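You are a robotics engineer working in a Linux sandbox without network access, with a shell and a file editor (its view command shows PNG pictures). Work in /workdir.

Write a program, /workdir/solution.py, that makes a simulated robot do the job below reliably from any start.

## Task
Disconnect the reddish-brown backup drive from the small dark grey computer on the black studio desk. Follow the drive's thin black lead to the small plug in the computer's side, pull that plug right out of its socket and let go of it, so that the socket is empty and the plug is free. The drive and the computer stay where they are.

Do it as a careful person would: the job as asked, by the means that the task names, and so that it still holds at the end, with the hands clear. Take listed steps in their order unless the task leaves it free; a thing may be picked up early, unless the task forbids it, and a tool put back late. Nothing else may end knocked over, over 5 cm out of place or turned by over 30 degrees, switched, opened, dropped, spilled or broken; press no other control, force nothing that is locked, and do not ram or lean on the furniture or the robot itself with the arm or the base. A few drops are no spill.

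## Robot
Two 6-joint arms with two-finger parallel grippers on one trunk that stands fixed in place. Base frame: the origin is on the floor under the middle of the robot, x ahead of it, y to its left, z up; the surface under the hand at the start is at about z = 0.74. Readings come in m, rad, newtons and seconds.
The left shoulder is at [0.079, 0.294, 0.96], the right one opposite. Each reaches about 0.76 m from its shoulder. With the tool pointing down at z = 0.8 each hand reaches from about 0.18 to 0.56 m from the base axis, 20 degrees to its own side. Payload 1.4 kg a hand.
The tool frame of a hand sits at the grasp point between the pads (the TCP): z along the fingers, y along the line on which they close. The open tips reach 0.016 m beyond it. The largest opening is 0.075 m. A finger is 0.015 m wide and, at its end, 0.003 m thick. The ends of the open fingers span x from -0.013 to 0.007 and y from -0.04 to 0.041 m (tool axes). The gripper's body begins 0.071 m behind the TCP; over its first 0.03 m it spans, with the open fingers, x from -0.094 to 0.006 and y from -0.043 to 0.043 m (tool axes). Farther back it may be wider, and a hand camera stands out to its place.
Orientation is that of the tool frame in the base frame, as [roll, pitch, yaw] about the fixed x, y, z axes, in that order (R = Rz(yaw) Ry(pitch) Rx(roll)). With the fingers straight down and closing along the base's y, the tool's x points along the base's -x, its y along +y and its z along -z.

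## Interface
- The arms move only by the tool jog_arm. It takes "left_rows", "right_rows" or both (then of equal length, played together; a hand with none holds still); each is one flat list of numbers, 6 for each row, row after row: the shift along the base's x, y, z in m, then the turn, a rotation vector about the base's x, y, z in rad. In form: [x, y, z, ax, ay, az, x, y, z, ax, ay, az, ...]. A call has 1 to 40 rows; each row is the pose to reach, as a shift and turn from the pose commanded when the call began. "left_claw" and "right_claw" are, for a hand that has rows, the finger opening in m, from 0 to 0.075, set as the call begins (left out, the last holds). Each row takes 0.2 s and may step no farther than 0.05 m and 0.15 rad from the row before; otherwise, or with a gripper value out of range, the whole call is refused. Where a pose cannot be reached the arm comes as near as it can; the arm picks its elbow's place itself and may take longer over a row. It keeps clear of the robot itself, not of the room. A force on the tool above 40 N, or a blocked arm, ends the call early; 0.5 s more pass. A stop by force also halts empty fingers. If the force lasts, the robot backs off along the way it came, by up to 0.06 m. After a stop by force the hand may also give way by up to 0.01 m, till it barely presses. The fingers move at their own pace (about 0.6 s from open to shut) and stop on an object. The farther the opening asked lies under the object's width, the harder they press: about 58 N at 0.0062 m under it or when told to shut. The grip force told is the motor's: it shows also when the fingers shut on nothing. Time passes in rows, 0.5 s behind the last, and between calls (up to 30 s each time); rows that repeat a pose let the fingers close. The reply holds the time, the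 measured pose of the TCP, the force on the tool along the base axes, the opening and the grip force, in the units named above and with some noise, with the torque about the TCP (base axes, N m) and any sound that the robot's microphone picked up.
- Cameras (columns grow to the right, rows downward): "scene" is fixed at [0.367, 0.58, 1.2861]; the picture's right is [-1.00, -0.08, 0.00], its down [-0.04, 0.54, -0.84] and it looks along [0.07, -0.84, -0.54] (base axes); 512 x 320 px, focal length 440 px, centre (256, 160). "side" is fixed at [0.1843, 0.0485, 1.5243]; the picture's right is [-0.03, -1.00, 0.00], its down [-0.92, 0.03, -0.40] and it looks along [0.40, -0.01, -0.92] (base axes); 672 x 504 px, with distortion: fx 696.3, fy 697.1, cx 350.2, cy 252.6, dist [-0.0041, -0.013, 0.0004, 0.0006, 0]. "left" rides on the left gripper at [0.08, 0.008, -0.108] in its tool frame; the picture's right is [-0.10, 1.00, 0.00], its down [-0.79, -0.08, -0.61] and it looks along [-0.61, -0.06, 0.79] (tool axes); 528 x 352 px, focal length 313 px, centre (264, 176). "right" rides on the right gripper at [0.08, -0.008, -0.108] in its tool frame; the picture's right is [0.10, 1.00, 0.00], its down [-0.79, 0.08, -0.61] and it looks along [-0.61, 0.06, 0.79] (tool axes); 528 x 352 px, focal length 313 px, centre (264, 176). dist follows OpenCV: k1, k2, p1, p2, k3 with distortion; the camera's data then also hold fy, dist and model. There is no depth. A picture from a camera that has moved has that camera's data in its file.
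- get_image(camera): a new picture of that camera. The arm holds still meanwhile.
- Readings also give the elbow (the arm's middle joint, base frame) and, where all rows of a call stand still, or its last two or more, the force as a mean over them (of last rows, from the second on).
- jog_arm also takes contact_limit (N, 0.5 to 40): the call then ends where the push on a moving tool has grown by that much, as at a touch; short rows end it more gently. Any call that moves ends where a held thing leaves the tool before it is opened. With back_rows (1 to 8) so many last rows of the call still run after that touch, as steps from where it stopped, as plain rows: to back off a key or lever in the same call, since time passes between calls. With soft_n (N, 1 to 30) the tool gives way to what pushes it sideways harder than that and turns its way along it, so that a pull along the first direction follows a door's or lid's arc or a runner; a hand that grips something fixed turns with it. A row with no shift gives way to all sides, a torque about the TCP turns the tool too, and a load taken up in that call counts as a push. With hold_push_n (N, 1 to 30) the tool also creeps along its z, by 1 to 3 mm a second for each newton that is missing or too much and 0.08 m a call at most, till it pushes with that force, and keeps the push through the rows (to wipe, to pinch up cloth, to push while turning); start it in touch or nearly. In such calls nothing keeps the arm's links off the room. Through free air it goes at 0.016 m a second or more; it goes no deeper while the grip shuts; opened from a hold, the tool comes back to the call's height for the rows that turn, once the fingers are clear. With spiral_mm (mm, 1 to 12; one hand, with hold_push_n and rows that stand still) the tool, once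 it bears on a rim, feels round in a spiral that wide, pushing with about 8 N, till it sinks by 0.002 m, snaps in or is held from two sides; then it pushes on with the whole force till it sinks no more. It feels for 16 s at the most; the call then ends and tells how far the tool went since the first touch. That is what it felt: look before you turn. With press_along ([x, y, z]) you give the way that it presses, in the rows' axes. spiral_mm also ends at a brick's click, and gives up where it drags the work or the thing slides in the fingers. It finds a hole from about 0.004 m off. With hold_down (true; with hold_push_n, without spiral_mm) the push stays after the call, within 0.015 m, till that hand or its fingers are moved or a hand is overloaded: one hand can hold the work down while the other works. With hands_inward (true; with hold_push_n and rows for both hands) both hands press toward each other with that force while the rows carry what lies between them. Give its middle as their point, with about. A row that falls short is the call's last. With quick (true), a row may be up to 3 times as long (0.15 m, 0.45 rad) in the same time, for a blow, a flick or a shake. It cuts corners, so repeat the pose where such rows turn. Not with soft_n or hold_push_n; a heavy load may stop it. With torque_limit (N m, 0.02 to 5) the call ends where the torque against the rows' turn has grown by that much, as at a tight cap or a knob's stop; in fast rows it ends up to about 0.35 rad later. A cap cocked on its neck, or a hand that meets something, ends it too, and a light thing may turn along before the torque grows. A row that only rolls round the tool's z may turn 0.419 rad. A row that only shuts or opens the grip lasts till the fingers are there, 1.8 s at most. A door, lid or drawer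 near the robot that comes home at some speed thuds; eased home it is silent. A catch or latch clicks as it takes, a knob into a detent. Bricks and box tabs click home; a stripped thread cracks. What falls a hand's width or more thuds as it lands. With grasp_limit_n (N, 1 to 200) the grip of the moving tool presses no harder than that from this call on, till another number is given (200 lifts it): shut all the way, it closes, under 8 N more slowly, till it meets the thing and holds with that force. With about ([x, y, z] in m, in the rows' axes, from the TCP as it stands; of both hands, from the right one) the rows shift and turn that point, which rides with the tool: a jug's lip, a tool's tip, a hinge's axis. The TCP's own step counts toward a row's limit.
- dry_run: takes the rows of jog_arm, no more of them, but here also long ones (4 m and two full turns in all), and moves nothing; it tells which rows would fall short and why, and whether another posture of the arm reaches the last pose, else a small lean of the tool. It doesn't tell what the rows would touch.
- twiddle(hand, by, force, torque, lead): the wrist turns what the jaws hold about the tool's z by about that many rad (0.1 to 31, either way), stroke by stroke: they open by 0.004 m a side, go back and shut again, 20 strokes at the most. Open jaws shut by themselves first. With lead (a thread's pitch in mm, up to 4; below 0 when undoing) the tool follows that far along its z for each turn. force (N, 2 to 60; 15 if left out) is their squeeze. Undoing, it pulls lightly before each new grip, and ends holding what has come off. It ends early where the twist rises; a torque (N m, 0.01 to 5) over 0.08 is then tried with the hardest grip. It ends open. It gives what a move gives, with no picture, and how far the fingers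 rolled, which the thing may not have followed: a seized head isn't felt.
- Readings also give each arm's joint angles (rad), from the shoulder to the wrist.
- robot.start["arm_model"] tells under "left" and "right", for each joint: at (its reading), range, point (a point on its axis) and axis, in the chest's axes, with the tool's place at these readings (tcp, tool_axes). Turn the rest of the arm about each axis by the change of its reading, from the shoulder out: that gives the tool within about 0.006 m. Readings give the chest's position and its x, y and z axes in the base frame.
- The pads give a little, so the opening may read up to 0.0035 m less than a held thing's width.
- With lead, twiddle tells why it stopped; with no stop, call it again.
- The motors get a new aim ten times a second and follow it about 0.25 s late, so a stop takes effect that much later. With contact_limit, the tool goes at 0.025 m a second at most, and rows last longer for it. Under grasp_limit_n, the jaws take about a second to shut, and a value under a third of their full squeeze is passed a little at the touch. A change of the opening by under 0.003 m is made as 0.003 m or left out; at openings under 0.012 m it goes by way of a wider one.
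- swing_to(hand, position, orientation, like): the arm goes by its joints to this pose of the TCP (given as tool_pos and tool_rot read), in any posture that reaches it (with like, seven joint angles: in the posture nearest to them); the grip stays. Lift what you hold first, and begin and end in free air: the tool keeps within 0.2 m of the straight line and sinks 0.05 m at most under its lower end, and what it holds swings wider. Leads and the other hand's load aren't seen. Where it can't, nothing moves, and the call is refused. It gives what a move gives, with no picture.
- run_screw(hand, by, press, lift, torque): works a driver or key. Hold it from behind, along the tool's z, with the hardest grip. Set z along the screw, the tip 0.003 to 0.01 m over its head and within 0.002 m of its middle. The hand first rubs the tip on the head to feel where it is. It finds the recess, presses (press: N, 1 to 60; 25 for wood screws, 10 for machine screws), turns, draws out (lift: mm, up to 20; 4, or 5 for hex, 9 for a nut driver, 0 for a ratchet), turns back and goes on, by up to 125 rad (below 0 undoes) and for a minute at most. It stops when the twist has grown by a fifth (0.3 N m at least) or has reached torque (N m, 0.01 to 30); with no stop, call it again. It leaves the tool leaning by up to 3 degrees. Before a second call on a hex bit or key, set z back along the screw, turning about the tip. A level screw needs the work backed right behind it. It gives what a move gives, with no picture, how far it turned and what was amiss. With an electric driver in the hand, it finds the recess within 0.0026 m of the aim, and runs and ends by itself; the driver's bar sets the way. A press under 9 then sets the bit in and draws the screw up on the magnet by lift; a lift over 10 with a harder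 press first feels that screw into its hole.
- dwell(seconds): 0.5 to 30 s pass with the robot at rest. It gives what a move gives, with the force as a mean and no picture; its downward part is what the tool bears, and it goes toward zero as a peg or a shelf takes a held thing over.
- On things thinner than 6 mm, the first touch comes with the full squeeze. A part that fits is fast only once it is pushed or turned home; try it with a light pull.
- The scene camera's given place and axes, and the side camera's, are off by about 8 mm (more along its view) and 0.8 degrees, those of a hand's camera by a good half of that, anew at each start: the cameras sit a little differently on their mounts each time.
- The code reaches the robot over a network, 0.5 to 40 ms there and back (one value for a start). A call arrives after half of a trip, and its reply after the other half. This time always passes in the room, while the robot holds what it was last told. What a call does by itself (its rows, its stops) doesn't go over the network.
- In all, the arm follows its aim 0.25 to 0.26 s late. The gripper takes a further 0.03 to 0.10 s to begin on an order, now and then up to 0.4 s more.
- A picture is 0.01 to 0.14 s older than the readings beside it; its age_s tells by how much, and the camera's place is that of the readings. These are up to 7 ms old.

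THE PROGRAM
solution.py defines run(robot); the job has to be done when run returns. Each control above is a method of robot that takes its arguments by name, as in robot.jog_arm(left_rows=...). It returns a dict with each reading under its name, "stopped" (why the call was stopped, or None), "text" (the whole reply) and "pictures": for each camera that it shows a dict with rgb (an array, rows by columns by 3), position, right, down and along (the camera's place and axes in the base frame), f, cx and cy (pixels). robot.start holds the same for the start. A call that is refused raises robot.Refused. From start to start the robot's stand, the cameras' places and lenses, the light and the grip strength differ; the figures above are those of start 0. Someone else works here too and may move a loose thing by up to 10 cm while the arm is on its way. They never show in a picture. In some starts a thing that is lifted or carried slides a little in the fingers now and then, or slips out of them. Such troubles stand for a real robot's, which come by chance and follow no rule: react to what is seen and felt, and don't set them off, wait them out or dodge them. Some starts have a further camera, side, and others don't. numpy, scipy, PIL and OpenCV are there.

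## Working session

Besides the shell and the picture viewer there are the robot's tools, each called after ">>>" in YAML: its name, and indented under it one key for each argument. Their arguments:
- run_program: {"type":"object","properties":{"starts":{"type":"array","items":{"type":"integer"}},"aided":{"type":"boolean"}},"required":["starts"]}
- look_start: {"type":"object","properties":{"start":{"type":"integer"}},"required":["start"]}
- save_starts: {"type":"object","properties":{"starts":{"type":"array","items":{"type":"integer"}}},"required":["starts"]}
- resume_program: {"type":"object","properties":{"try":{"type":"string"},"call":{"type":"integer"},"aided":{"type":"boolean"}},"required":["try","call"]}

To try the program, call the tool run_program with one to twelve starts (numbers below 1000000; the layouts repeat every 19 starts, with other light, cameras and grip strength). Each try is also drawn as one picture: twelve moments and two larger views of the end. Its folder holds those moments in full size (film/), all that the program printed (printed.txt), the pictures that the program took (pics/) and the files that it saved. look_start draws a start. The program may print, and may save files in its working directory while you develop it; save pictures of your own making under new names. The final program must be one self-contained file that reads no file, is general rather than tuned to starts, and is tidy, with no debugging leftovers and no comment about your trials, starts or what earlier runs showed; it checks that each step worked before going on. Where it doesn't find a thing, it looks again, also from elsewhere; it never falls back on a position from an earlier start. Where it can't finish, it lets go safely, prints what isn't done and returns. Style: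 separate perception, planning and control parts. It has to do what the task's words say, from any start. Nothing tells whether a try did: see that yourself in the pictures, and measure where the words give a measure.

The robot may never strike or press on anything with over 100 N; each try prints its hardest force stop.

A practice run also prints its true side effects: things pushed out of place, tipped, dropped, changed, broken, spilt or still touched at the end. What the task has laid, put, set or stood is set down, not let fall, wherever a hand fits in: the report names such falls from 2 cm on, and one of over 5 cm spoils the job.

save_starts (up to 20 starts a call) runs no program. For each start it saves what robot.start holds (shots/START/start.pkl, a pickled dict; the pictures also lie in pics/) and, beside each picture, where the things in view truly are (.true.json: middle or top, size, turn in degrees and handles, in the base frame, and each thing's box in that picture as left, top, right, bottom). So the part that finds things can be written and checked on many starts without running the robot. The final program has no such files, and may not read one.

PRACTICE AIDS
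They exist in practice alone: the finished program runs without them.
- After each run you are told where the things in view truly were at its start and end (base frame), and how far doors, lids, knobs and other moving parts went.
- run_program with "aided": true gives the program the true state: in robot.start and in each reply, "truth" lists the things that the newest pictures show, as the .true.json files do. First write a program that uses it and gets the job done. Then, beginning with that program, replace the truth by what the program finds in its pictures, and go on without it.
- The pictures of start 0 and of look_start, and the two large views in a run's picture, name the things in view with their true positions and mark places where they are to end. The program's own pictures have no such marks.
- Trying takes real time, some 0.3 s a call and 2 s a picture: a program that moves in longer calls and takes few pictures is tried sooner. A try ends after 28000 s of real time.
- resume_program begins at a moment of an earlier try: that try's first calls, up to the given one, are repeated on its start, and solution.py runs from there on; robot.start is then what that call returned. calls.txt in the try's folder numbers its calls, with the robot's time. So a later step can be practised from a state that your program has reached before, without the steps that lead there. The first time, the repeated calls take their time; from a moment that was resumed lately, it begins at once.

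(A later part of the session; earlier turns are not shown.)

View /workdir/dev/z.png

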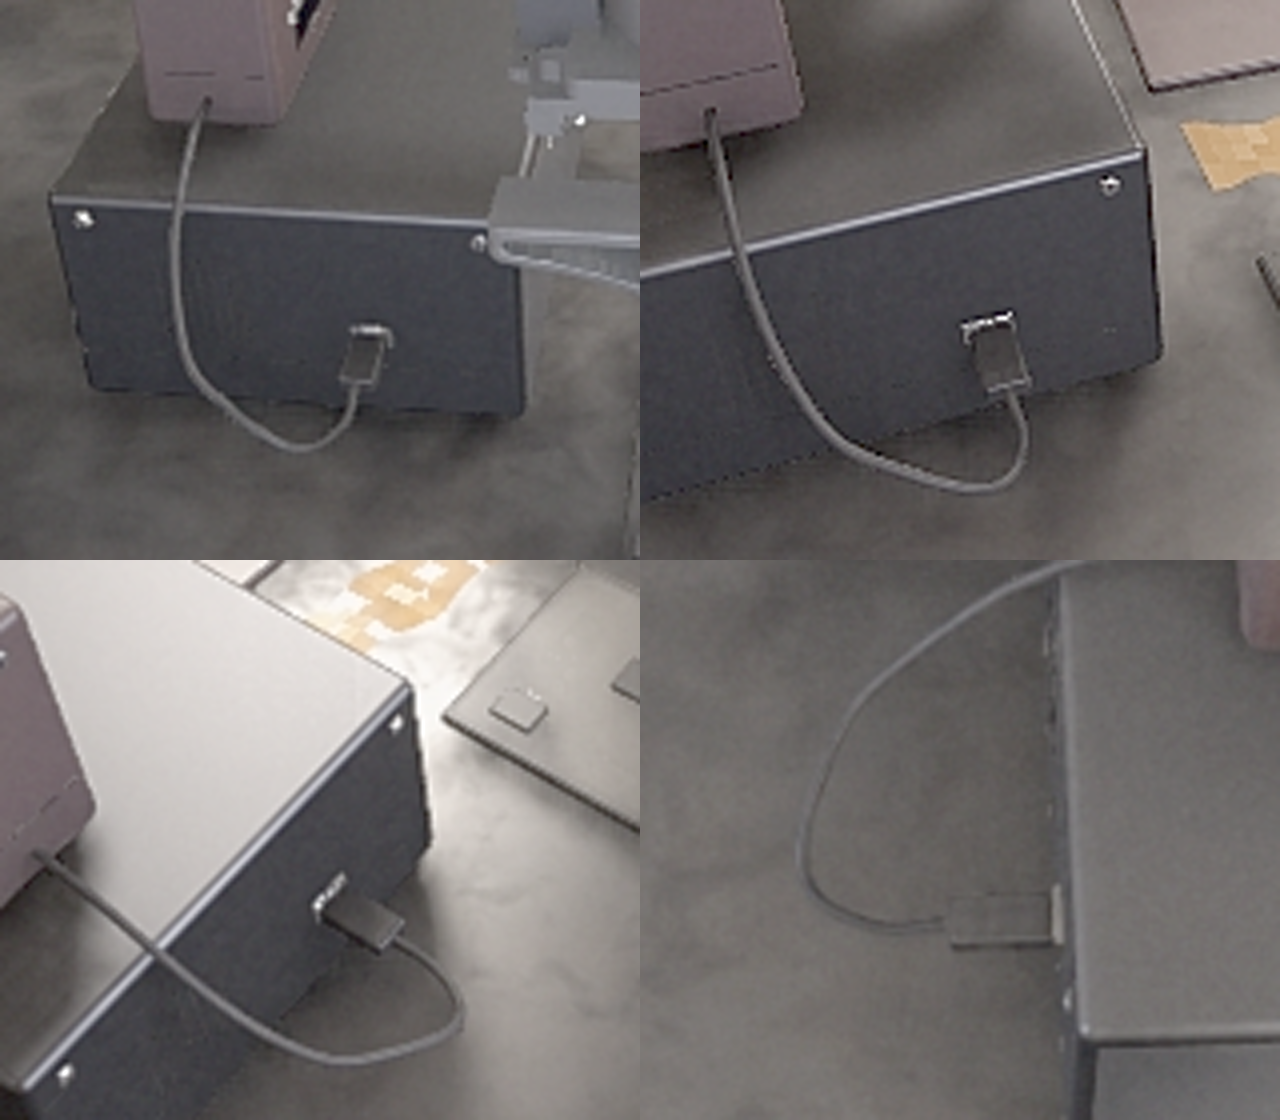

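View /workdir/dev/ov_side0.png

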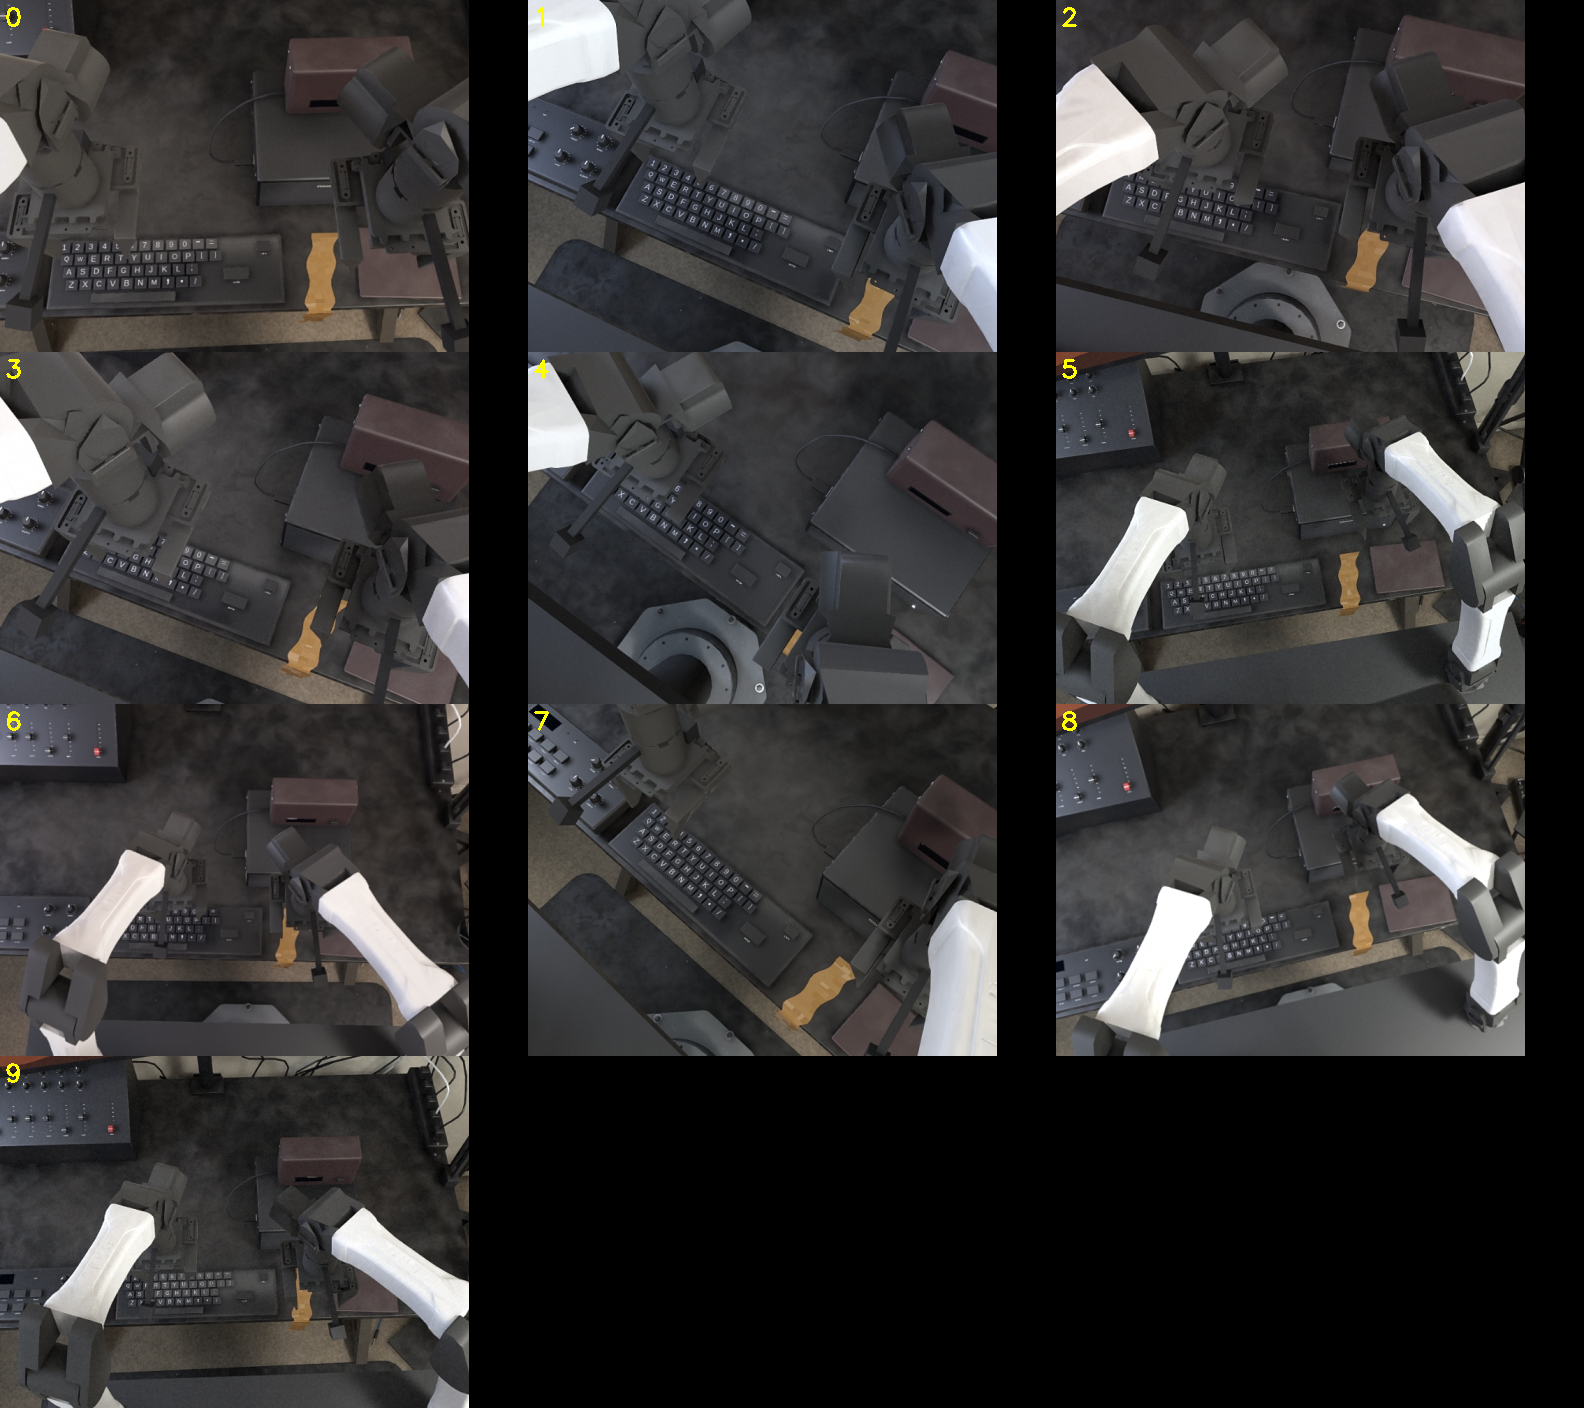

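```bash
cd /workdir; cat > dev/kin.py <<'E'
import numpy as np, pickle
from scipy.spatial.transform import Rotation as Rot
from scipy.optimize import least_squares
class Arm:
    def __init__(s,start,hand):
        m=start['arm_model'][hand]; s.m=m
        s.at=np.array(m['at']); s.pt=np.array(m['point'])+start['chest position']; s.ax=np.array(m['axis']); s.rng=np.array(m['range'])
        s.tcp=np.array(m['tcp'])+start['chest position']; s.R=np.array(m['tool_axes']).T
        s.idx=[0,1,3,4,5,6]
    def fk(s,q,pts=False):
        R=np.eye(3);t=np.zeros(3);P=[]
        for i in range(7):
            P.append(R@s.pt[i]+t)
            if i==2: continue
            r=Rot.from_rotvec(s.ax[i]/np.linalg.norm(s.ax[i])*(q[i]-s.at[i])).as_matrix()
            t=t+R@(s.pt[i]-r@s.pt[i]); R=R@r
        return (R@s.tcp+t,R@s.R,P) if pts else (R@s.tcp+t,R@s.R)
    def ik(s,p,R,q0=None):
        q=(s.at if q0 is None else q0).copy()
        def f(x):
            q[s.idx]=x; a,b=s.fk(q); return np.r_[a-p,0.2*Rot.from_matrix(b@R.T).as_rotvec()]
        r=least_squares(f,q[s.idx],bounds=(s.rng[s.idx,0],s.rng[s.idx,1]))
        q[s.idx]=r.x
        return q,np.linalg.norm(r.fun)
if __name__=='__main__':
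    s=pickle.load(open('shots/0/start.pkl','rb'))
    A=Arm(s,'left')
    for P in [(0.535,0.032,0.79),(0.535,-0.018,0.79),(0.485,-0.018,0.79),(0.585,-0.068,0.79),(0.435,0.08,0.79)]:
        print(P)
        for opt in 'CB':
            for th in [0,20,30,40,50,60,75]:
                t=np.radians(th); z=np.array([0,-np.sin(t),-np.cos(t)]); x=np.array([0,-np.cos(t),np.sin(t)])*(1 if opt=='C' else -1)
                R=np.c_[x,np.cross(z,x),z]
                q,e=A.ik(np.array(P),R)
                print('  ',opt,th,np.round(q,2),round(e,4))
E
python3 dev/kin.py
```

```text
(0.535, 0.032, 0.79)
   C 0 [0.44 1.28 0.   0.55 1.31 1.57 2.01] 0.0
   C 20 [0.34 1.1  0.   1.02 0.9  1.24 1.93] 0.0
   C 30 [0.3  1.08 0.   1.14 0.76 1.07 1.91] 0.0
   C 40 [0.26 1.09 0.   1.22 0.62 0.9  1.91] 0.0
   C 50 [0.23 1.13 0.   1.27 0.48 0.73 1.92] 0.0
   C 60 [0.21 1.17 0.   1.31 0.31 0.56 1.98] 0.0
   C 75 [0.19 1.29 0.   1.27 0.11 0.32 2.06] 0.01
   B 0 [ 0.58  1.44  0.    0.24  1.38  1.57 -1.  ] 0.0233
   B 20 [ 0.49  1.28  0.    0.53  1.16  1.26 -1.06] 0.0
   B 30 [ 0.44  1.13  0.    0.86  0.91  1.1  -1.07] 0.0
   B 40 [ 0.39  1.06  0.    1.05  0.73  0.93 -1.08] 0.0
   B 50 [ 0.34  1.02  0.    1.2   0.55  0.76 -1.07] 0.0
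   B 60 [ 0.3   1.01  0.    1.31  0.35  0.6  -1.02] 0.0
   B 75 [ 0.24  1.04  0.    1.48 -0.11  0.36 -0.8 ] 0.0
(0.535, -0.018, 0.79)
   C 0 [0.51 1.44 0.   0.24 1.42 1.56 2.06] 0.0129
   C 20 [0.43 1.19 0.   0.83 0.97 1.26 2.03] 0.0
   C 30 [0.39 1.15 0.   1.01 0.77 1.09 2.02] 0.0
   C 40 [0.36 1.14 0.   1.13 0.59 0.92 2.02] 0.0
   C 50 [0.33 1.16 0.   1.21 0.4  0.76 2.06] 0.0
   C 60 [0.3  1.22 0.   1.2  0.3  0.59 2.06] 0.0081
   C 75 [0.27 1.36 0.   1.08 0.22 0.35 2.06] 0.0257
   B 0 [ 0.65  1.44  0.    0.24  1.3   1.57 -0.94] 0.0416
   B 20 [ 0.57  1.43  0.    0.24  1.23  1.28 -0.97] 0.0111
   B 30 [ 0.52  1.31  0.    0.51  1.05  1.12 -0.99] 0.0
   B 40 [ 0.48  1.15  0.    0.87  0.75  0.96 -0.98] 0.0
   B 50 [ 0.43  1.08  0.    1.08  0.52  0.8  -0.95] 0.0
   B 60 [ 0.39  1.05  0.    1.24  0.26  0.64 -0.88] 0.0
   B 75 [ 0.34  1.08  0.    1.43 -0.26  0.43 -0.63] 0.0
(0.485, -0.018, 0.79)
   C 0 [0.55 1.14 0.   0.84 1.17 1.55 2.06] 0.0144
   C 20 [0.47 0.97 0.   1.27 0.74 1.26 2.06] 0.0023
   C 30 [0.43 0.95 0.   1.4  0.55 1.1  2.06] 0.0003
   C 40 [0.39 0.96 0.   1.49 0.38 0.93 2.06] 0.0014
   C 50 [0.36 1.01 0.   1.53 0.24 0.77 2.06] 0.0058
   C 60 [0.33 1.08 0.   1.52 0.12 0.6  2.06] 0.0134
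   C 75 [0.3  1.21 0.   1.43 0.02 0.36 2.06] 0.0303
   B 0 [ 0.71  1.43  0.    0.24  1.4   1.57 -0.87] 0.017
   B 20 [ 0.62  1.12  0.    0.86  0.96  1.29 -0.92] 0.0
   B 30 [ 0.57  1.    0.    1.11  0.72  1.14 -0.93] 0.0
   B 40 [ 0.52  0.93  0.    1.3   0.51  0.98 -0.93] 0.0
   B 50 [ 0.48  0.9   0.    1.45  0.29  0.82 -0.9 ] 0.0
   B 60 [ 0.43  0.89  0.    1.58  0.04  0.67 -0.83] 0.0
   B 75 [ 0.38  0.95  0.    1.73 -0.49  0.46 -0.58] 0.0
(0.585, -0.068, 0.79)
   C 0 [0.54 1.46 0.   0.24 1.23 1.56 2.06] 0.0568
   C 20 [0.47 1.5  0.   0.24 1.13 1.26 2.06] 0.0304
   C 30 [0.43 1.53 0.   0.24 1.06 1.1  2.06] 0.0198
   C 40 [0.4  1.58 0.   0.24 0.98 0.94 2.06] 0.0125
   C 50 [0.38 1.62 0.   0.24 0.89 0.78 2.06] 0.0124
   C 60 [0.35 1.67 0.   0.24 0.79 0.62 2.06] 0.0202
   C 75 [0.32 1.74 0.   0.24 0.66 0.42 2.06] 0.0406
   B 0 [ 0.67  1.46  0.    0.24  1.12  1.57 -0.95] 0.0857
   B 20 [ 0.59  1.46  0.    0.24  1.03  1.29 -0.92] 0.0541
   B 30 [ 0.55  1.47  0.    0.24  0.98  1.14 -0.9 ] 0.0392
   B 40 [ 0.51  1.48  0.    0.24  0.91  0.99 -0.89] 0.025
   B 50 [ 0.48  1.51  0.    0.24  0.83  0.83 -0.86] 0.0119
   B 60 [ 0.44  1.52  0.    0.31  0.68  0.67 -0.82] 0.0
   B 75 [ 0.39  1.34  0.    0.88 -0.05  0.47 -0.56] 0.0
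(0.435, 0.08, 0.79)
   C 0 [0.44 0.73 0.   1.61 0.81 1.57 2.01] 0.0
   C 20 [0.31 0.7  0.   1.79 0.54 1.24 1.9 ] 0.0
   C 30 [0.26 0.72 0.   1.85 0.43 1.07 1.87] 0.0
   C 40 [0.21 0.77 0.   1.89 0.32 0.89 1.84] 0.0
   C 50 [0.17 0.83 0.   1.91 0.2  0.72 1.83] 0.0
   C 60 [0.14 0.91 0.   1.92 0.07 0.54 1.85] 0.0
   C 75 [ 0.13  1.05  0.    1.93 -0.29  0.29  2.03] 0.0
   B 0 [ 0.61  0.89  0.    1.31  0.94  1.57 -0.96] 0.0
   B 20 [ 0.5   0.72  0.    1.6   0.65  1.27 -1.05] 0.0
   B 30 [ 0.44  0.68  0.    1.71  0.51  1.1  -1.08] 0.0
   B 40 [ 0.37  0.65  0.    1.81  0.38  0.93 -1.1 ] 0.0
   B 50 [ 0.31  0.66  0.    1.89  0.25  0.75 -1.11] 0.0
   B 60 [ 0.26  0.68  0.    1.95  0.09  0.58 -1.09] 0.0
   B 75 [ 0.19  0.77  0.    2.04 -0.28  0.32 -0.94] 0.0
```

```bash
cd /workdir; cat > dev/ctl.py <<'E'
import numpy as np, pickle
from scipy.spatial.transform import Rotation as Rot
def pose(r,h='left'):
    return np.array(r[h+'_tool_pos']), Rot.from_euler('xyz',r[h+'_tool_rot']).as_matrix()
def tilt(th,yaw=0,lean=0):
    t=np.radians(th); z=np.array([0,-np.sin(t),-np.cos(t)]); x=np.array([0,-np.cos(t),np.sin(t)])
    return Rot.from_euler('z',yaw,degrees=True).as_matrix()@Rot.from_euler('y',lean,degrees=True).as_matrix()@np.c_[x,np.cross(z,x),z]
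class C:
    def __init__(s,robot): s.robot=robot; s.r=robot.start; s.log=[]
    def show(s,tag=''):
        r=s.r
        print(tag,r['time_s'],r['left_tool_pos'],np.round(np.degrees(r['left_tool_rot']),1),'F',r['left_wrist_force'],'T',r['left_wrist_torque'],'op',r['left_opening'],r['left_gripper_force'],r['left_joint angles'],r['stopped'])
    def shift(s,d,w=(0,0,0),h='left',step=0.03,hold=1,**kw):
        d=np.array(d,float);w=np.array(w,float)
        n=max(1,int(np.ceil(max(np.linalg.norm(d)/step,np.linalg.norm(w)/0.12))))
        rows=[np.r_[d,w]*(i+1)/n for i in range(n)]; rows+=[rows[-1]]*hold
        s.r=s.robot.jog_arm(**{h+'_rows':[float(x) for x in np.concatenate(rows)]},**kw)
        return s.r
    def go(s,p,R,h='left',**kw):
        a,b=pose(s.r,h)
        return s.shift(np.array(p)-a,Rot.from_matrix(R@b.T).as_rotvec(),h,**kw)
    def pic(s,cam):
        r=s.robot.get_image(camera=cam); s.log.append((cam,r,s.r)); return r
    def save(s,name='log.pkl'): pickle.dump(s.log,open(name,'wb'))
E
cat > dev/exp1.py <<'E'
def run(robot):
    c=C(robot)
    print(robot.start.keys())
    P=np.array([t for t in robot.start['truth'] if 'plug' in t['name']][0]['centre']); print(P)
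    p,R=pose(c.r)
    c.go([p[0],p[1],1.0],R); c.show('up')
    for d,th,yaw in [((0,0.14,0.14),55,-10),((0,0.10,0.10),50,-5),((0,0.05,0.08),40,0),((0,0.03,0.05),40,0),((0,0.012,0.03),40,0)]:
        for k in range(2):
            c.go(P+d,tilt(th,yaw)); c.show(str(d))
        r=c.pic('left'); c.pic('scene')
    print(r['text']); print(r.keys()); print(c.r['text']); print(c.r.keys(), c.r['pictures'].keys())
    print([t for t in r['truth'] if 'key' not in t['name']])
    c.save()
E
cat dev/ctl.py dev/exp1.py > solution.py
```

```text
(no output)
```

>>> run_program:
  starts: [0]
  aided: true

```text
start 0: the program ran to its end; ended at 13 s after 21 calls; force stops 0; side effects: disk lead is still touched; picture: runs/002_start0/film.png
truly, at the start (base frame, m): backup drive plug middle [0.535, 0.032, 0.79], turned 81.0 degrees; space bar middle [0.325, 0.21, 0.753], slid to -0.0 (shut 0.0, open 0.003); typing key n middle [0.346, 0.199, 0.753], slid to -0.0 (shut 0.0, open 0.002); typing key b middle [0.346, 0.221, 0.753], slid to -0.0 (shut 0.0, open 0.002); typing key h middle [0.366, 0.205, 0.753], slid to -0.0 (shut 0.0, open 0.002); typing key m middle [0.346, 0.178, 0.753], slid to -0.0 (shut 0.0, open 0.002); typing key v middle [0.346, 0.242, 0.753], slid to -0.0 (shut 0.0, open 0.002); typing key g middle [0.366, 0.227, 0.753], slid to -0.0 (shut 0.0, open 0.002); typing key j middle [0.366, 0.184, 0.753], slid to -0.0 (shut 0.0, open 0.002); typing key f middle [0.366, 0.248, 0.753], slid to -0.0 (shut 0.0, open 0.002); typing key y middle [0.386, 0.211, 0.753], slid to -0.0 (shut 0.0, open 0.002); typing key u middle [0.386, 0.19, 0.753], slid to -0.0 (shut 0.0, open 0.002); typing key comma middle [0.346, 0.156, 0.753], slid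 to -0.0 (shut 0.0, open 0.002); typing key t middle [0.386, 0.233, 0.753], slid to -0.0 (shut 0.0, open 0.002); typing key c middle [0.346, 0.264, 0.753], slid to -0.0 (shut 0.0, open 0.002); typing key k middle [0.366, 0.162, 0.753], slid to -0.0 (shut 0.0, open 0.002)
truly, at the end (base frame, m): backup drive plug middle [0.535, 0.032, 0.79], turned 73.0 degrees; backup drive lead middle [0.587, 0.043, 0.823]; typing key equals sign middle [0.406, 0.088, 0.753], slid to -0.0 (shut 0.0, open 0.002); computer middle [0.57, -0.1, 0.797], turned -90.0 degrees; lock key middle [0.4, 0.005, 0.753], slid to -0.0 (shut 0.0, open 0.003); typing key hyphen-minus middle [0.406, 0.11, 0.753], slid to -0.0 (shut 0.0, open 0.002); typing key right square bracket middle [0.386, 0.082, 0.753], slid to -0.0 (shut 0.0, open 0.002); typing key zero middle [0.406, 0.131, 0.753], slid to -0.0 (shut 0.0, open 0.002); typing key left square bracket middle [0.386, 0.104, 0.753], slid to -0.0 (shut 0.0, open 0.002); typing key nine middle [0.406, 0.153, 0.753], slid to -0.0 (shut 0.0, open 0.002); typing key p middle [0.386, 0.125, 0.753], slid to -0.0 (shut 0.0, open 0.002); enter key middle [0.357, 0.05, 0.753], slid to -0.0 (shut 0.0, open 0.003); typing key o middle [0.386, 0.147, 0.753], slid to -0.0 (shut 0.0, open 0.002); typing key eight middle [0.406, 0.174, 0.753], slid to -0.0 (shut 0.0, open 0.002); typing key semicolon middle [0.366, 0.119, 0.753], slid to -0.0 (shut 0.0, open 0.002); typing key i middle [0.386, 0.168, 0.753], slid to -0.0 (shut 0.0, open 0.002)
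truly, parts that move: space bar slides from 0 (shut) to 3 (open) mm: -0 at the start, -0 to -0 on the way, -0 at the end; typing key n slides from 0 (shut) to 2 (open) mm: -0 at the start, -0 to -0 on the way, -0 at the end; typing key b slides from 0 (shut) to 2 (open) mm: -0 at the start, -0 to -0 on the way, -0 at the end; typing key h slides from 0 (shut) to 2 (open) mm: -0 at the start, -0 to -0 on the way, -0 at the end; typing key m slides from 0 (shut) to 2 (open) mm: -0 at the start, -0 to -0 on the way, -0 at the end; typing key v slides from 0 (shut) to 2 (open) mm: -0 at the start, -0 to -0 on the way, -0 at the end; typing key g slides from 0 (shut) to 2 (open) mm: -0 at the start, -0 to -0 on the way, -0 at the end; typing key j slides from 0 (shut) to 2 (open) mm: -0 at the start, -0 to -0 on the way, -0 at the end
 1.785] None
(0, 0.03, 0.05) 10.2 [0.5397, 0.0622, 0.8585] [-177.5  -40.4  -92. ] F [-0.4, 0.8, 1.9] T [-0.03, -0.02, -0.07] op 0.075 0.0 [0.199, 0.951, 0.0, 1.201, 0.794, 0.887, 1.82] None
(0, 0.03, 0.05) 11.1 [0.5338, 0.0629, 0.8368] [-180.   -40.1  -89.9] F [0.6, 0.7, 1.1] T [-0.02, 0.0, -0.04] op 0.075 0.0 [0.201, 0.977, 0.0, 1.236, 0.761, 0.887, 1.833] None
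(0, 0.012, 0.03) 12.1 [0.5326, 0.0433, 0.8177] [179.6 -39.7 -89.7] F [-5.5, 1.7, 1.7] T [-0.08, 0.01, -0.05] op 0.075 0.1 [0.241, 1.021, 0.0, 1.23, 0.698, 0.901, 1.881] None
(0, 0.012, 0.03) 13.1 [0.5359, 0.043, 0.8197] [-179.8  -39.9  -90.1] F [-5.6, 0.8, 0.7] T [0.02, -0.01, -0.01] op 0.075 0.1 [0.241, 1.026, 0.0, 1.215, 0.702, 0.899, 1.88] None
taken
dict_keys(['stopped', 'text', 'taken', 'truth', 'pictures'])
time_s: 13.1
left_tool_pos: [0.5359, 0.043, 0.8197]
left_tool_rot: [-3.138, -0.696, -1.573]
left_wrist_force: [-5.6, 0.8, 0.7]
left_wrist_torque: [0.02, -0.01, -0.01]
left_opening: 0.075
left_gripper_force: 0.1
left_joint angles: [0.241, 1.026, 0.0, 1.215, 0.702, 0.899, 1.88]
left_elbow: [0.2989, 0.2411, 1.097]
right_tool_pos: [0.3109, -0.119, 1.002]
right_tool_rot: [3.138, 0.0, -3.14]
right_wrist_force: [-0.1, -0.7, -0.3]
right_wrist_torque: [-0.01, -0.04, -0.03]
right_opening: 0.075
right_gripper_force: 0.1
right_joint angles: [0.548, 0.288, 0.0, 1.407, 1.445, 1.567, 0.548]
right_elbow: [0.141, -0.2499, 1.2131]
left joints allow a turn about the tool's z of: [4.014, -0.175]
chest position: [-0.0, -0.0001, 0.9599]
chest axes: [[1.0, 0.0, 0.0], [0.0, 1.0, 0.0], [0.0, 0.0, 1.0]]
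dict_keys(['stopped', 'text', 'time_s', 'left_tool_pos', 'left_tool_rot', 'left_wrist_force', 'left_wrist_torque', 'left_opening', 'left_gripper_force', 'left_joint angles', 'left_elbow', 'right_tool_pos', 'right_tool_rot', 'right_wrist_force', 'right_wrist_torque', 'right_opening', 'right_gripper_force', 'right_joint angles', 'right_elbow', "left joints allow a turn about the tool's z of", 'chest position', 'chest axes', 'truth', 'pictures']) dict_keys([])
[{'name': 'backup drive plug', 'centre': [0.535, 0.032, 0.79], 'size': [0.008, 0.016, 0.03], 'yaw': 73.0, 'tilt': 90, 'foot_top_z': [0.786, 0.794]}, {'name': 'backup drive lead', 'centre': [0.587, 0.043, 0.823], 'corners': [[0.61, -0.033, 0.875], [0.56, 0.085, 0.79], [0.535, 0.062, 0.788], [0.61, -0.033, 0.875]], 'top_z': 0.875}, {'name': 'computer', 'centre': [0.57, -0.1, 0.797], 'size': [0.23, 0.2, 0.115], 'yaw': -90.0, 'tilt': 0, 'foot_top_z': [0.74, 0.855]}]
```

```bash
cd /workdir; ls runs/002_start0 runs/002_start0/*/; head -c 2500 runs/002_start0/printed.txt; cat runs/002_start0/calls.txt | cut -c1-200 | head -30
cat > dev/mont.py <<'E'
import sys,cv2,numpy as np
def mont(files,out,cols=3,g=0.6,k=1.0):
    ims=[]
    for f in files:
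        a=cv2.imread(f) if isinstance(f,str) else f
        a=(255*(a/255.)**g).astype(np.uint8)
        s=min(528*k/a.shape[1],352*k/a.shape[0]); a=cv2.resize(a,None,fx=s,fy=s,interpolation=cv2.INTER_CUBIC)
        im=np.zeros((int(352*k),int(528*k),3),np.uint8); im[:a.shape[0],:a.shape[1]]=a[:im.shape[0],:im.shape[1]]
        if isinstance(f,str): cv2.putText(im,'/'.join(f.split('/')[-3::2]),(3,12),0,0.4,(0,255,255),1)
        ims.append(im)
    while len(ims)%cols: ims.append(ims[0]*0)
    cv2.imwrite(out,np.vstack([np.hstack(ims[i:i+cols]) for i in range(0,len(ims),cols)]))
if __name__=='__main__':
    mont(sys.argv[3:],'dev/m.png',int(sys.argv[1]),k=float(sys.argv[2]))
E
python3 dev/mont.py 3 1 $(ls runs/002_start0/pics/*left.png | tail -5) $(ls runs/002_start0/pics/*scene.png | tail -4)
```

```text
runs/002_start0:
calls.txt
film
film.png
log.pkl
pics
printed.txt
solution.py

runs/002_start0/film/:
00_0s.png
01_3s.png
02_3s.png
03_7s.png
04_7s.png
05_9s.png
06_9s.png
07_11s.png
08_11s.png
09_13s.png
10_13s.png
11_13s.png

runs/002_start0/pics/:
000_left.json
000_left.png
000_right.json
000_right.png
000_scene.json
000_scene.png
000_side.json
000_side.png
004_left.json
004_left.png
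005_scene.json
005_scene.png
008_left.json
008_left.png
009_scene.json
009_scene.png
012_left.json
012_left.png
013_scene.json
013_scene.png
016_left.json
016_left.png
017_scene.json
017_scene.png
020_left.json
020_left.png
021_scene.json
021_scene.png
dict_keys(['stopped', 'text', 'time_s', 'left_tool_pos', 'left_tool_rot', 'left_wrist_force', 'left_wrist_torque', 'left_opening', 'left_gripper_force', 'left_joint angles', 'left_elbow', 'right_tool_pos', 'right_tool_rot', 'right_wrist_force', 'right_wrist_torque', 'right_opening', 'right_gripper_force', 'right_joint angles', 'right_elbow', 'chest position', 'chest axes', 'truth', 'pictures', 'arm_model'])
[0.535 0.032 0.79 ]
up 1.0 [0.3354, 0.209, 0.9965] [ 1.796e+02  1.000e-01 -1.799e+02] F [-2.0, 0.5, -1.3] T [-0.06, -0.05, 0.01] op 0.075 0.0 [0.281, 0.232, 0.0, 1.499, 1.41, 1.578, 0.281] None
(0, 0.14, 0.14) 2.3 [0.3794, 0.1998, 0.9859] [-173.1  -10.3 -164.4] F [-5.3, 0.6, -1.8] T [0.06, -0.06, -0.04] op 0.075 0.0 [0.157, 0.497, 0.0, 1.227, 1.531, 1.386, 0.429] None
(0, 0.14, 0.14) 3.0 [0.3845, 0.1976, 0.9798] [-172.1  -12.3 -162. ] F [-2.9, -0.5, 0.2] T [0.09, -0.01, -0.09] op 0.075 0.0 [0.143, 0.532, 0.0, 1.211, 1.531, 1.351, 0.457] None
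(0, 0.1, 0.1) 4.3 [0.4139, 0.1854, 0.9612] [-169.4  -18.6 -151.4] F [-1.5, -0.1, 0.3] T [0.0, 0.01, -0.04] op 0.075 0.1 [0.101, 0.668, 0.0, 1.108, 1.527, 1.236, 0.604] None
(0, 0.1, 0.1) 6.8 [0.5345, 0.1333, 0.8899] [-179.5  -49.9  -95.2] F [4.9, 1.8, 0.1] T [0.07, -0.01, -0.05] op 0.075 0.1 [0.024, 1.035, 0.0, 1.005, 1.169, 0.702, 1.475] None
(0, 0.05, 0.08) 8.0 [0.5334, 0.0819, 0.8629] [178.3 -40.8 -88.7] F [10.0, -0.6, -0.6] T [-0.08, 0.02, -0.02] op 0.075 0.0 [0.159, 0.942, 0.0, 1.197, 0.883, 0.866, 1.785] None
(0, 0.05, 0.08) 9.0 [0.5358, 0.0828, 0.8682] [179.5 -39.9 -89.4] F [6.0, 0.3, -1.9] T [-0.03, 0.05, 0.02] op 0.075 0.0 [0.161, 0.932, 0.0, 1.187, 0.892, 0.885, 1.785] None
(0, 0.03, 0.05) 10.2 [0.5397, 0.0622, 0.8585] [-177.5  -40.4  -92. ] F [-0.4, 0.8, 1.9] T [-0.03, -0.02, -0.07] op 0.075 0.0 [0.199, 0.951, 0.0, 1.201, 0.794, 0.887, 1.82] None
(0, 0.03, 0.05) 11.1 [0.5338, 0.0629, 0.8368] [-180.   -40.1  -89.9] F [0.6, 0.7, 1.1] T [-0.02, 0.0, -0.04] op 0.075 0.0 [0.201, 0.977, 0.0, 1.236, 0.761, 0.887, 1.833] None
(0, 0.012, 0.03) 12.1 [0.5326, 0.0433, 0.8177] [179.6 -39.7 -89.7] F [-5.5, 1.7, 1.7] T [-0.08, 0.01, -0.05] op 0.075 0.1 [0.241, 1.021, 0.0, 1.23, 0.698, 0.901, 1.881] None
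(0, 0.012, 0.03) 13.1 [0.5359, 0.043, 0.8197] [-179.8  -39.9  -90.1] F [-5.6, 0.8, 0.7] T [0.02, -0.01, -0.01] op 0.075 0.1 [0.241, 1.026, 0.0, 1.215, 0.702, 0.899, 1.88] None
taken
dict_keys(['stopped', 'text', 'taken', 'truth', 'pictures'])
time_s: 13.1
left_tool_pos: [0.5359, 0.043, 0.8197]
left_tool_rot: [-3.138, -0.1 1.0 s jog_arm
2 2.3 s jog_arm
3 3.0 s jog_arm
4 3.1 s get_image
5 3.1 s get_image
6 4.3 s jog_arm
7 6.8 s jog_arm
8 6.8 s get_image
9 6.9 s get_image
10 8.0 s jog_arm
11 9.0 s jog_arm
12 9.0 s get_image
13 9.0 s get_image
14 10.2 s jog_arm
15 11.1 s jog_arm
16 11.2 s get_image
17 11.2 s get_image
18 12.1 s jog_arm
19 13.1 s jog_arm
20 13.1 s get_image
21 13.2 s get_image
```

View /workdir/dev/m.png

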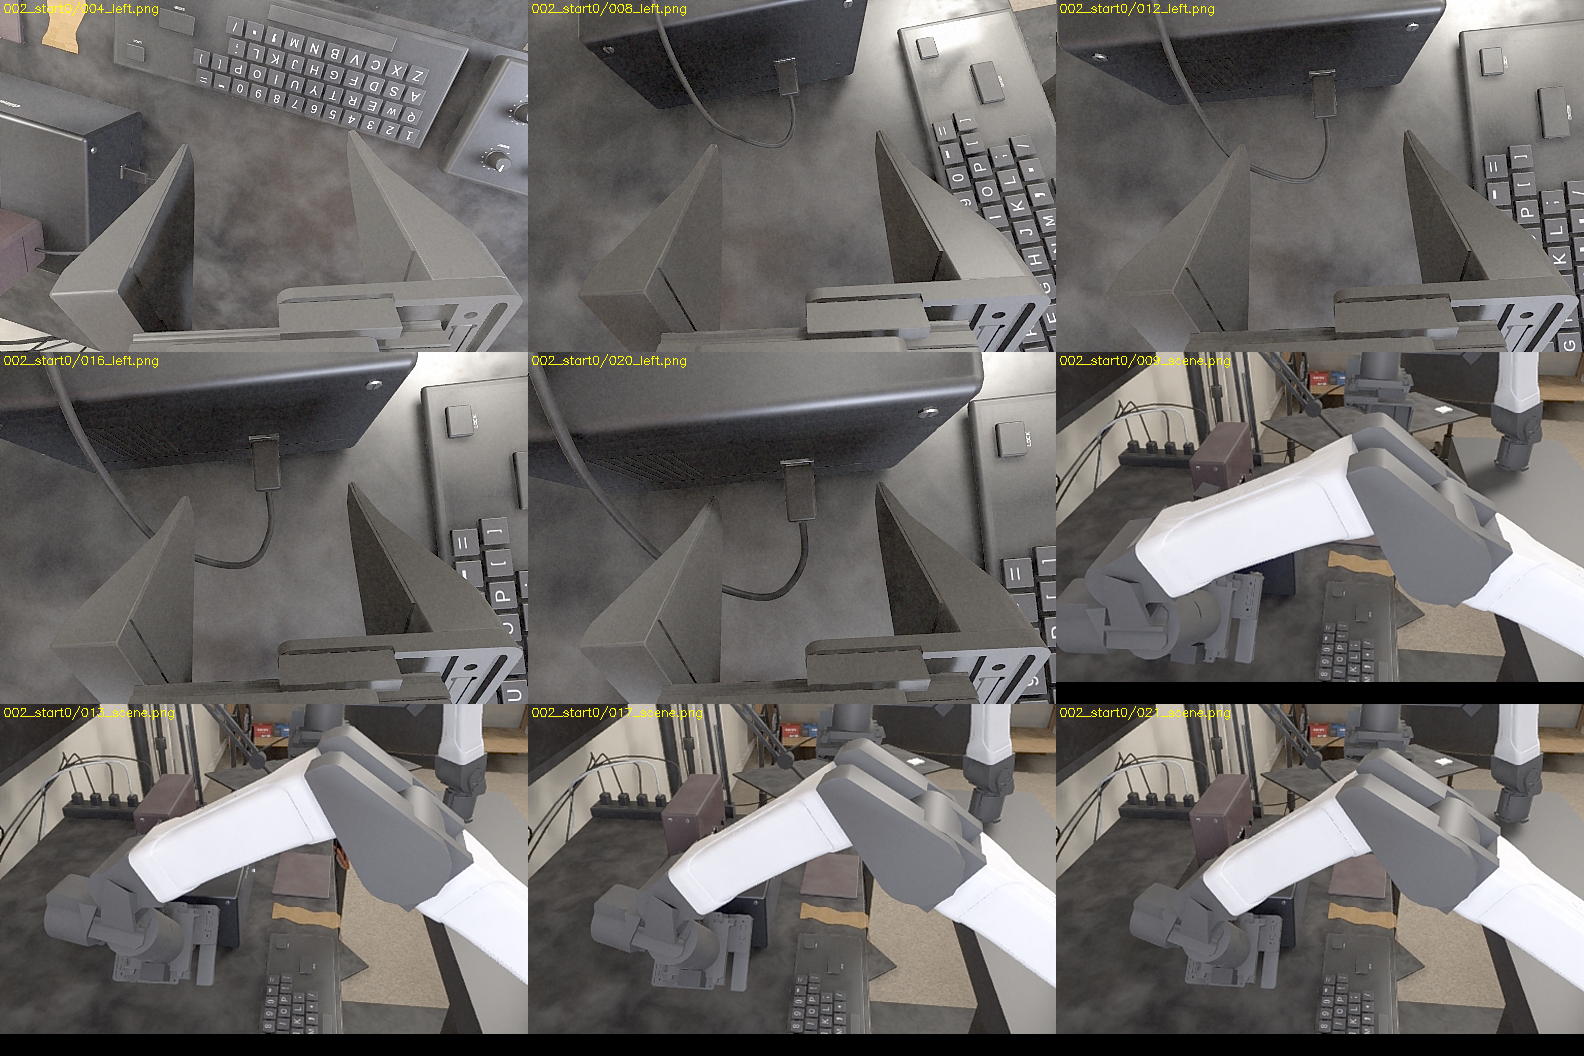

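```bash
cd /workdir; cat > dev/exp2.py <<'E'
def run(robot):
    np.set_printoptions(suppress=True,precision=4,linewidth=200)
    c=C(robot)
    def tr(r): print('   truth',[(t['name'],t['centre'],t.get('yaw'),t.get('tilt'),t.get('corners')) for t in r['truth'] if 'key' not in t['name'] and 'bar' not in t['name']])
    P=np.array([t for t in robot.start['truth'] if 'plug' in t['name']][0]['centre']); print(P)
    p,R=pose(c.r)
    c.go([p[0],p[1],0.96],R,left_claw=0.0); c.show('up'); c.pic('left')
    c.shift((0,0,0),left_claw=0.036,hold=2)
    for d,th,yaw in [((-0.03,0.11,0.11),50,-5),((0,0.03,0.05),40,0),((0,0.012,0.025),40,0),((0,0.005,0.004),40,0)]:
        for k in range(2):
            c.go(P+d,tilt(th,yaw),step=0.02); c.show(str(d))
        r=c.pic('left')
    c.shift((0,0,0),left_claw=0.0,hold=4); c.show('shut'); tr(c.pic('left'))
    for i in range(8):
        c.shift((0,0.005,0),step=0.002); c.show('pull'); print(c.r['text'][-200:] if 'sound' in c.r['text'] else ''); 
        r=c.pic('left'); tr(r)
    c.shift((0,0,-0.035),step=0.005,contact_limit=8); c.show('down'); tr(c.pic('left')); c.pic('scene')
    c.shift((0,0,0),left_claw=0.035,hold=4); c.show('open'); tr(c.pic('left'))
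    c.shift((0,0.02,0.05)); c.show('up'); tr(c.pic('left'))
    c.shift((0,0.05,0.07)); c.show('up'); tr(c.pic('left'))
    c.shift((-0.15,0.05,0.0)); c.show('up'); tr(c.pic('scene'))
    c.save()
E
cat dev/ctl.py dev/exp2.py > solution.py
```

```text
(no output)
```

>>> run_program:
  starts: [0]
  aided: true

```text
start 0: the program ran to its end; ended at 35 s after 44 calls; force stops 0; side effects: none; picture: runs/003_start0/film.png
truly, at the start (base frame, m): backup drive plug middle [0.535, 0.032, 0.79], turned 81.0 degrees; space bar middle [0.325, 0.21, 0.753], slid to -0.0 (shut 0.0, open 0.003); typing key n middle [0.346, 0.199, 0.753], slid to -0.0 (shut 0.0, open 0.002); typing key b middle [0.346, 0.221, 0.753], slid to -0.0 (shut 0.0, open 0.002); typing key h middle [0.366, 0.205, 0.753], slid to -0.0 (shut 0.0, open 0.002); typing key m middle [0.346, 0.178, 0.753], slid to -0.0 (shut 0.0, open 0.002); typing key v middle [0.346, 0.242, 0.753], slid to -0.0 (shut 0.0, open 0.002); typing key g middle [0.366, 0.227, 0.753], slid to -0.0 (shut 0.0, open 0.002); typing key j middle [0.366, 0.184, 0.753], slid to -0.0 (shut 0.0, open 0.002); typing key f middle [0.366, 0.248, 0.753], slid to -0.0 (shut 0.0, open 0.002); typing key y middle [0.386, 0.211, 0.753], slid to -0.0 (shut 0.0, open 0.002); typing key u middle [0.386, 0.19, 0.753], slid to -0.0 (shut 0.0, open 0.002); typing key comma middle [0.346, 0.156, 0.753], slid to -0.0 (shut 0.0, open 0.002); typing key t middle [0.386, 0.233, 0.753], slid to -0.0 (shut 0.0, open 0.002); typing key c middle [0.346, 0.264, 0.753], slid to -0.0 (shut 0.0, open 0.002); typing key k middle [0.366, 0.162, 0.753], slid to -0.0 (shut 0.0, open 0.002)
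truly, at the end (base frame, m): backup drive plug middle [0.535, 0.032, 0.79], turned 87.0 degrees; typing key i middle [0.386, 0.168, 0.753], slid to -0.0 (shut 0.0, open 0.002); typing key o middle [0.386, 0.147, 0.753], slid to -0.0 (shut 0.0, open 0.002); typing key nine middle [0.406, 0.153, 0.753], slid to -0.0 (shut 0.0, open 0.002); typing key k middle [0.366, 0.162, 0.753], slid to -0.0 (shut 0.0, open 0.002); typing key eight middle [0.406, 0.174, 0.753], slid to -0.0 (shut 0.0, open 0.002); typing key l middle [0.366, 0.141, 0.753], slid to -0.0 (shut 0.0, open 0.002); typing key u middle [0.386, 0.19, 0.753], slid to -0.0 (shut 0.0, open 0.002); typing key j middle [0.366, 0.184, 0.753], slid to -0.0 (shut 0.0, open 0.002); typing key zero middle [0.406, 0.131, 0.753], slid to -0.0 (shut 0.0, open 0.002); typing key p middle [0.386, 0.125, 0.753], slid to -0.0 (shut 0.0, open 0.002); typing key seven middle [0.406, 0.196, 0.753], slid to -0.0 (shut 0.0, open 0.002); typing key comma middle [0.346, 0.156, 0.753], slid to -0.0 (shut 0.0, open 0.002); typing key m middle [0.346, 0.178, 0.753], slid to -0.0 (shut 0.0, open 0.002); typing key semicolon middle [0.366, 0.119, 0.753], slid to -0.0 (shut 0.0, open 0.002); typing key full stop middle [0.346, 0.135, 0.753], slid to -0.0 (shut 0.0, open 0.002)
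truly, parts that move: space bar slides from 0 (shut) to 3 (open) mm: -0 at the start, -0 to -0 on the way, -0 at the end; typing key n slides from 0 (shut) to 2 (open) mm: -0 at the start, -0 to -0 on the way, -0 at the end; typing key b slides from 0 (shut) to 2 (open) mm: -0 at the start, -0 to -0 on the way, -0 at the end; typing key h slides from 0 (shut) to 2 (open) mm: -0 at the start, -0 to -0 on the way, -0 at the end; typing key m slides from 0 (shut) to 2 (open) mm: -0 at the start, -0 to -0 on the way, -0 at the end; typing key v slides from 0 (shut) to 2 (open) mm: -0 at the start, -0 to -0 on the way, -0 at the end; typing key g slides from 0 (shut) to 2 (open) mm: -0 at the start, -0 to -0 on the way, -0 at the end; typing key j slides from 0 (shut) to 2 (open) mm: -0 at the start, -0 to -0 on the way, -0 at the end
0419, 0.7936] [-179.8  -41.4  -90. ] F [3.7, -13.8, 0.2] T [0.43, 0.18, 0.75] op 0.0151 58.1 [0.237, 1.079, 0.0, 1.241, 0.614, 0.873, 1.885] None

   truth [('backup drive plug', [0.535, 0.032, 0.79], 115.0, 90, None), ('backup drive lead', [0.581, 0.04, 0.819], None, None, [[0.61, -0.033, 0.875], [0.551, 0.08, 0.771], [0.534, 0.062, 0.787], [0.61, -0.033, 0.875]]), ('computer', [0.57, -0.1, 0.797], -90.0, 0, None)]
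down 29.1 [0.5353, 0.0381, 0.7944] [-180.   -42.5  -89.8] F [-5.0, 0.7, 1.3] T [0.28, -0.14, 0.25] op 0.0151 58.5 [0.241, 1.084, 0.0, 1.243, 0.597, 0.855, 1.897] stopped in row 5 (left hand): the force on the tool changed by as much as was asked; the commanded pose now lies on the row's line, as far along as the tool got
   truth [('backup drive plug', [0.535, 0.032, 0.79], 73.0, 90, None), ('backup drive lead', [0.58, 0.04, 0.819], None, None, [[0.61, -0.033, 0.875], [0.55, 0.08, 0.77], [0.534, 0.062, 0.787], [0.61, -0.033, 0.875]]), ('computer', [0.57, -0.1, 0.797], -90.0, 0, None)]
open 30.9 [0.5354, 0.0381, 0.7946] [-179.9  -42.6  -89.9] F [1.1, -0.9, 1.0] T [0.02, 0.0, 0.05] op 0.0351 0.0 [0.241, 1.084, 0.0, 1.243, 0.597, 0.855, 1.895] None
   truth [('backup drive plug', [0.535, 0.032, 0.79], 92.0, 90, None), ('backup drive lead', [0.586, 0.04, 0.817], None, None, [[0.61, -0.033, 0.875], [0.564, 0.078, 0.771], [0.535, 0.053, 0.789], [0.61, -0.033, 0.875]]), ('computer', [0.57, -0.1, 0.797], -90.0, 0, None)]
up 32.0 [0.5331, 0.0612, 0.8347] [179.  -41.9 -89.1] F [0.7, -1.2, -1.4] T [-0.02, -0.02, 0.07] op 0.0353 0.0 [0.197, 0.99, 0.0, 1.241, 0.744, 0.855, 1.84] None
   truth [('backup drive plug', [0.535, 0.032, 0.79], 87.0, 90, None), ('backup drive lead', [0.585, 0.041, 0.819], None, None, [[0.61, -0.033, 0.875], [0.556, 0.083, 0.775], [0.535, 0.057, 0.788], [0.61, -0.033, 0.875]]), ('computer', [0.57, -0.1, 0.797], -90.0, 0, None)]
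up 33.4 [0.5365, 0.112, 0.9018] [179.  -41.3 -89.1] F [1.0, -0.3, -1.7] T [0.05, -0.02, 0.01] op 0.0353 0.0 [0.094, 0.901, 0.0, 1.121, 1.047, 0.852, 1.703] None
   truth [('backup drive plug', [0.535, 0.032, 0.79], 87.0, 90, None), ('backup drive lead', [0.585, 0.041, 0.819], None, None, [[0.61, -0.033, 0.875], [0.556, 0.083, 0.775], [0.535, 0.057, 0.788], [0.61, -0.033, 0.875]])]
up 35.4 [0.3866, 0.1601, 0.9085] [179.6 -41.2 -89.6] F [4.9, 0.5, -1.2] T [0.07, 0.09, 0.04] op 0.0353 0.0 [-0.009, 0.351, 0.0, 1.998, 0.801, 0.852, 1.564] None
   truth [('backup drive plug', [0.535, 0.032, 0.79], 87.0, 90, None)]
```

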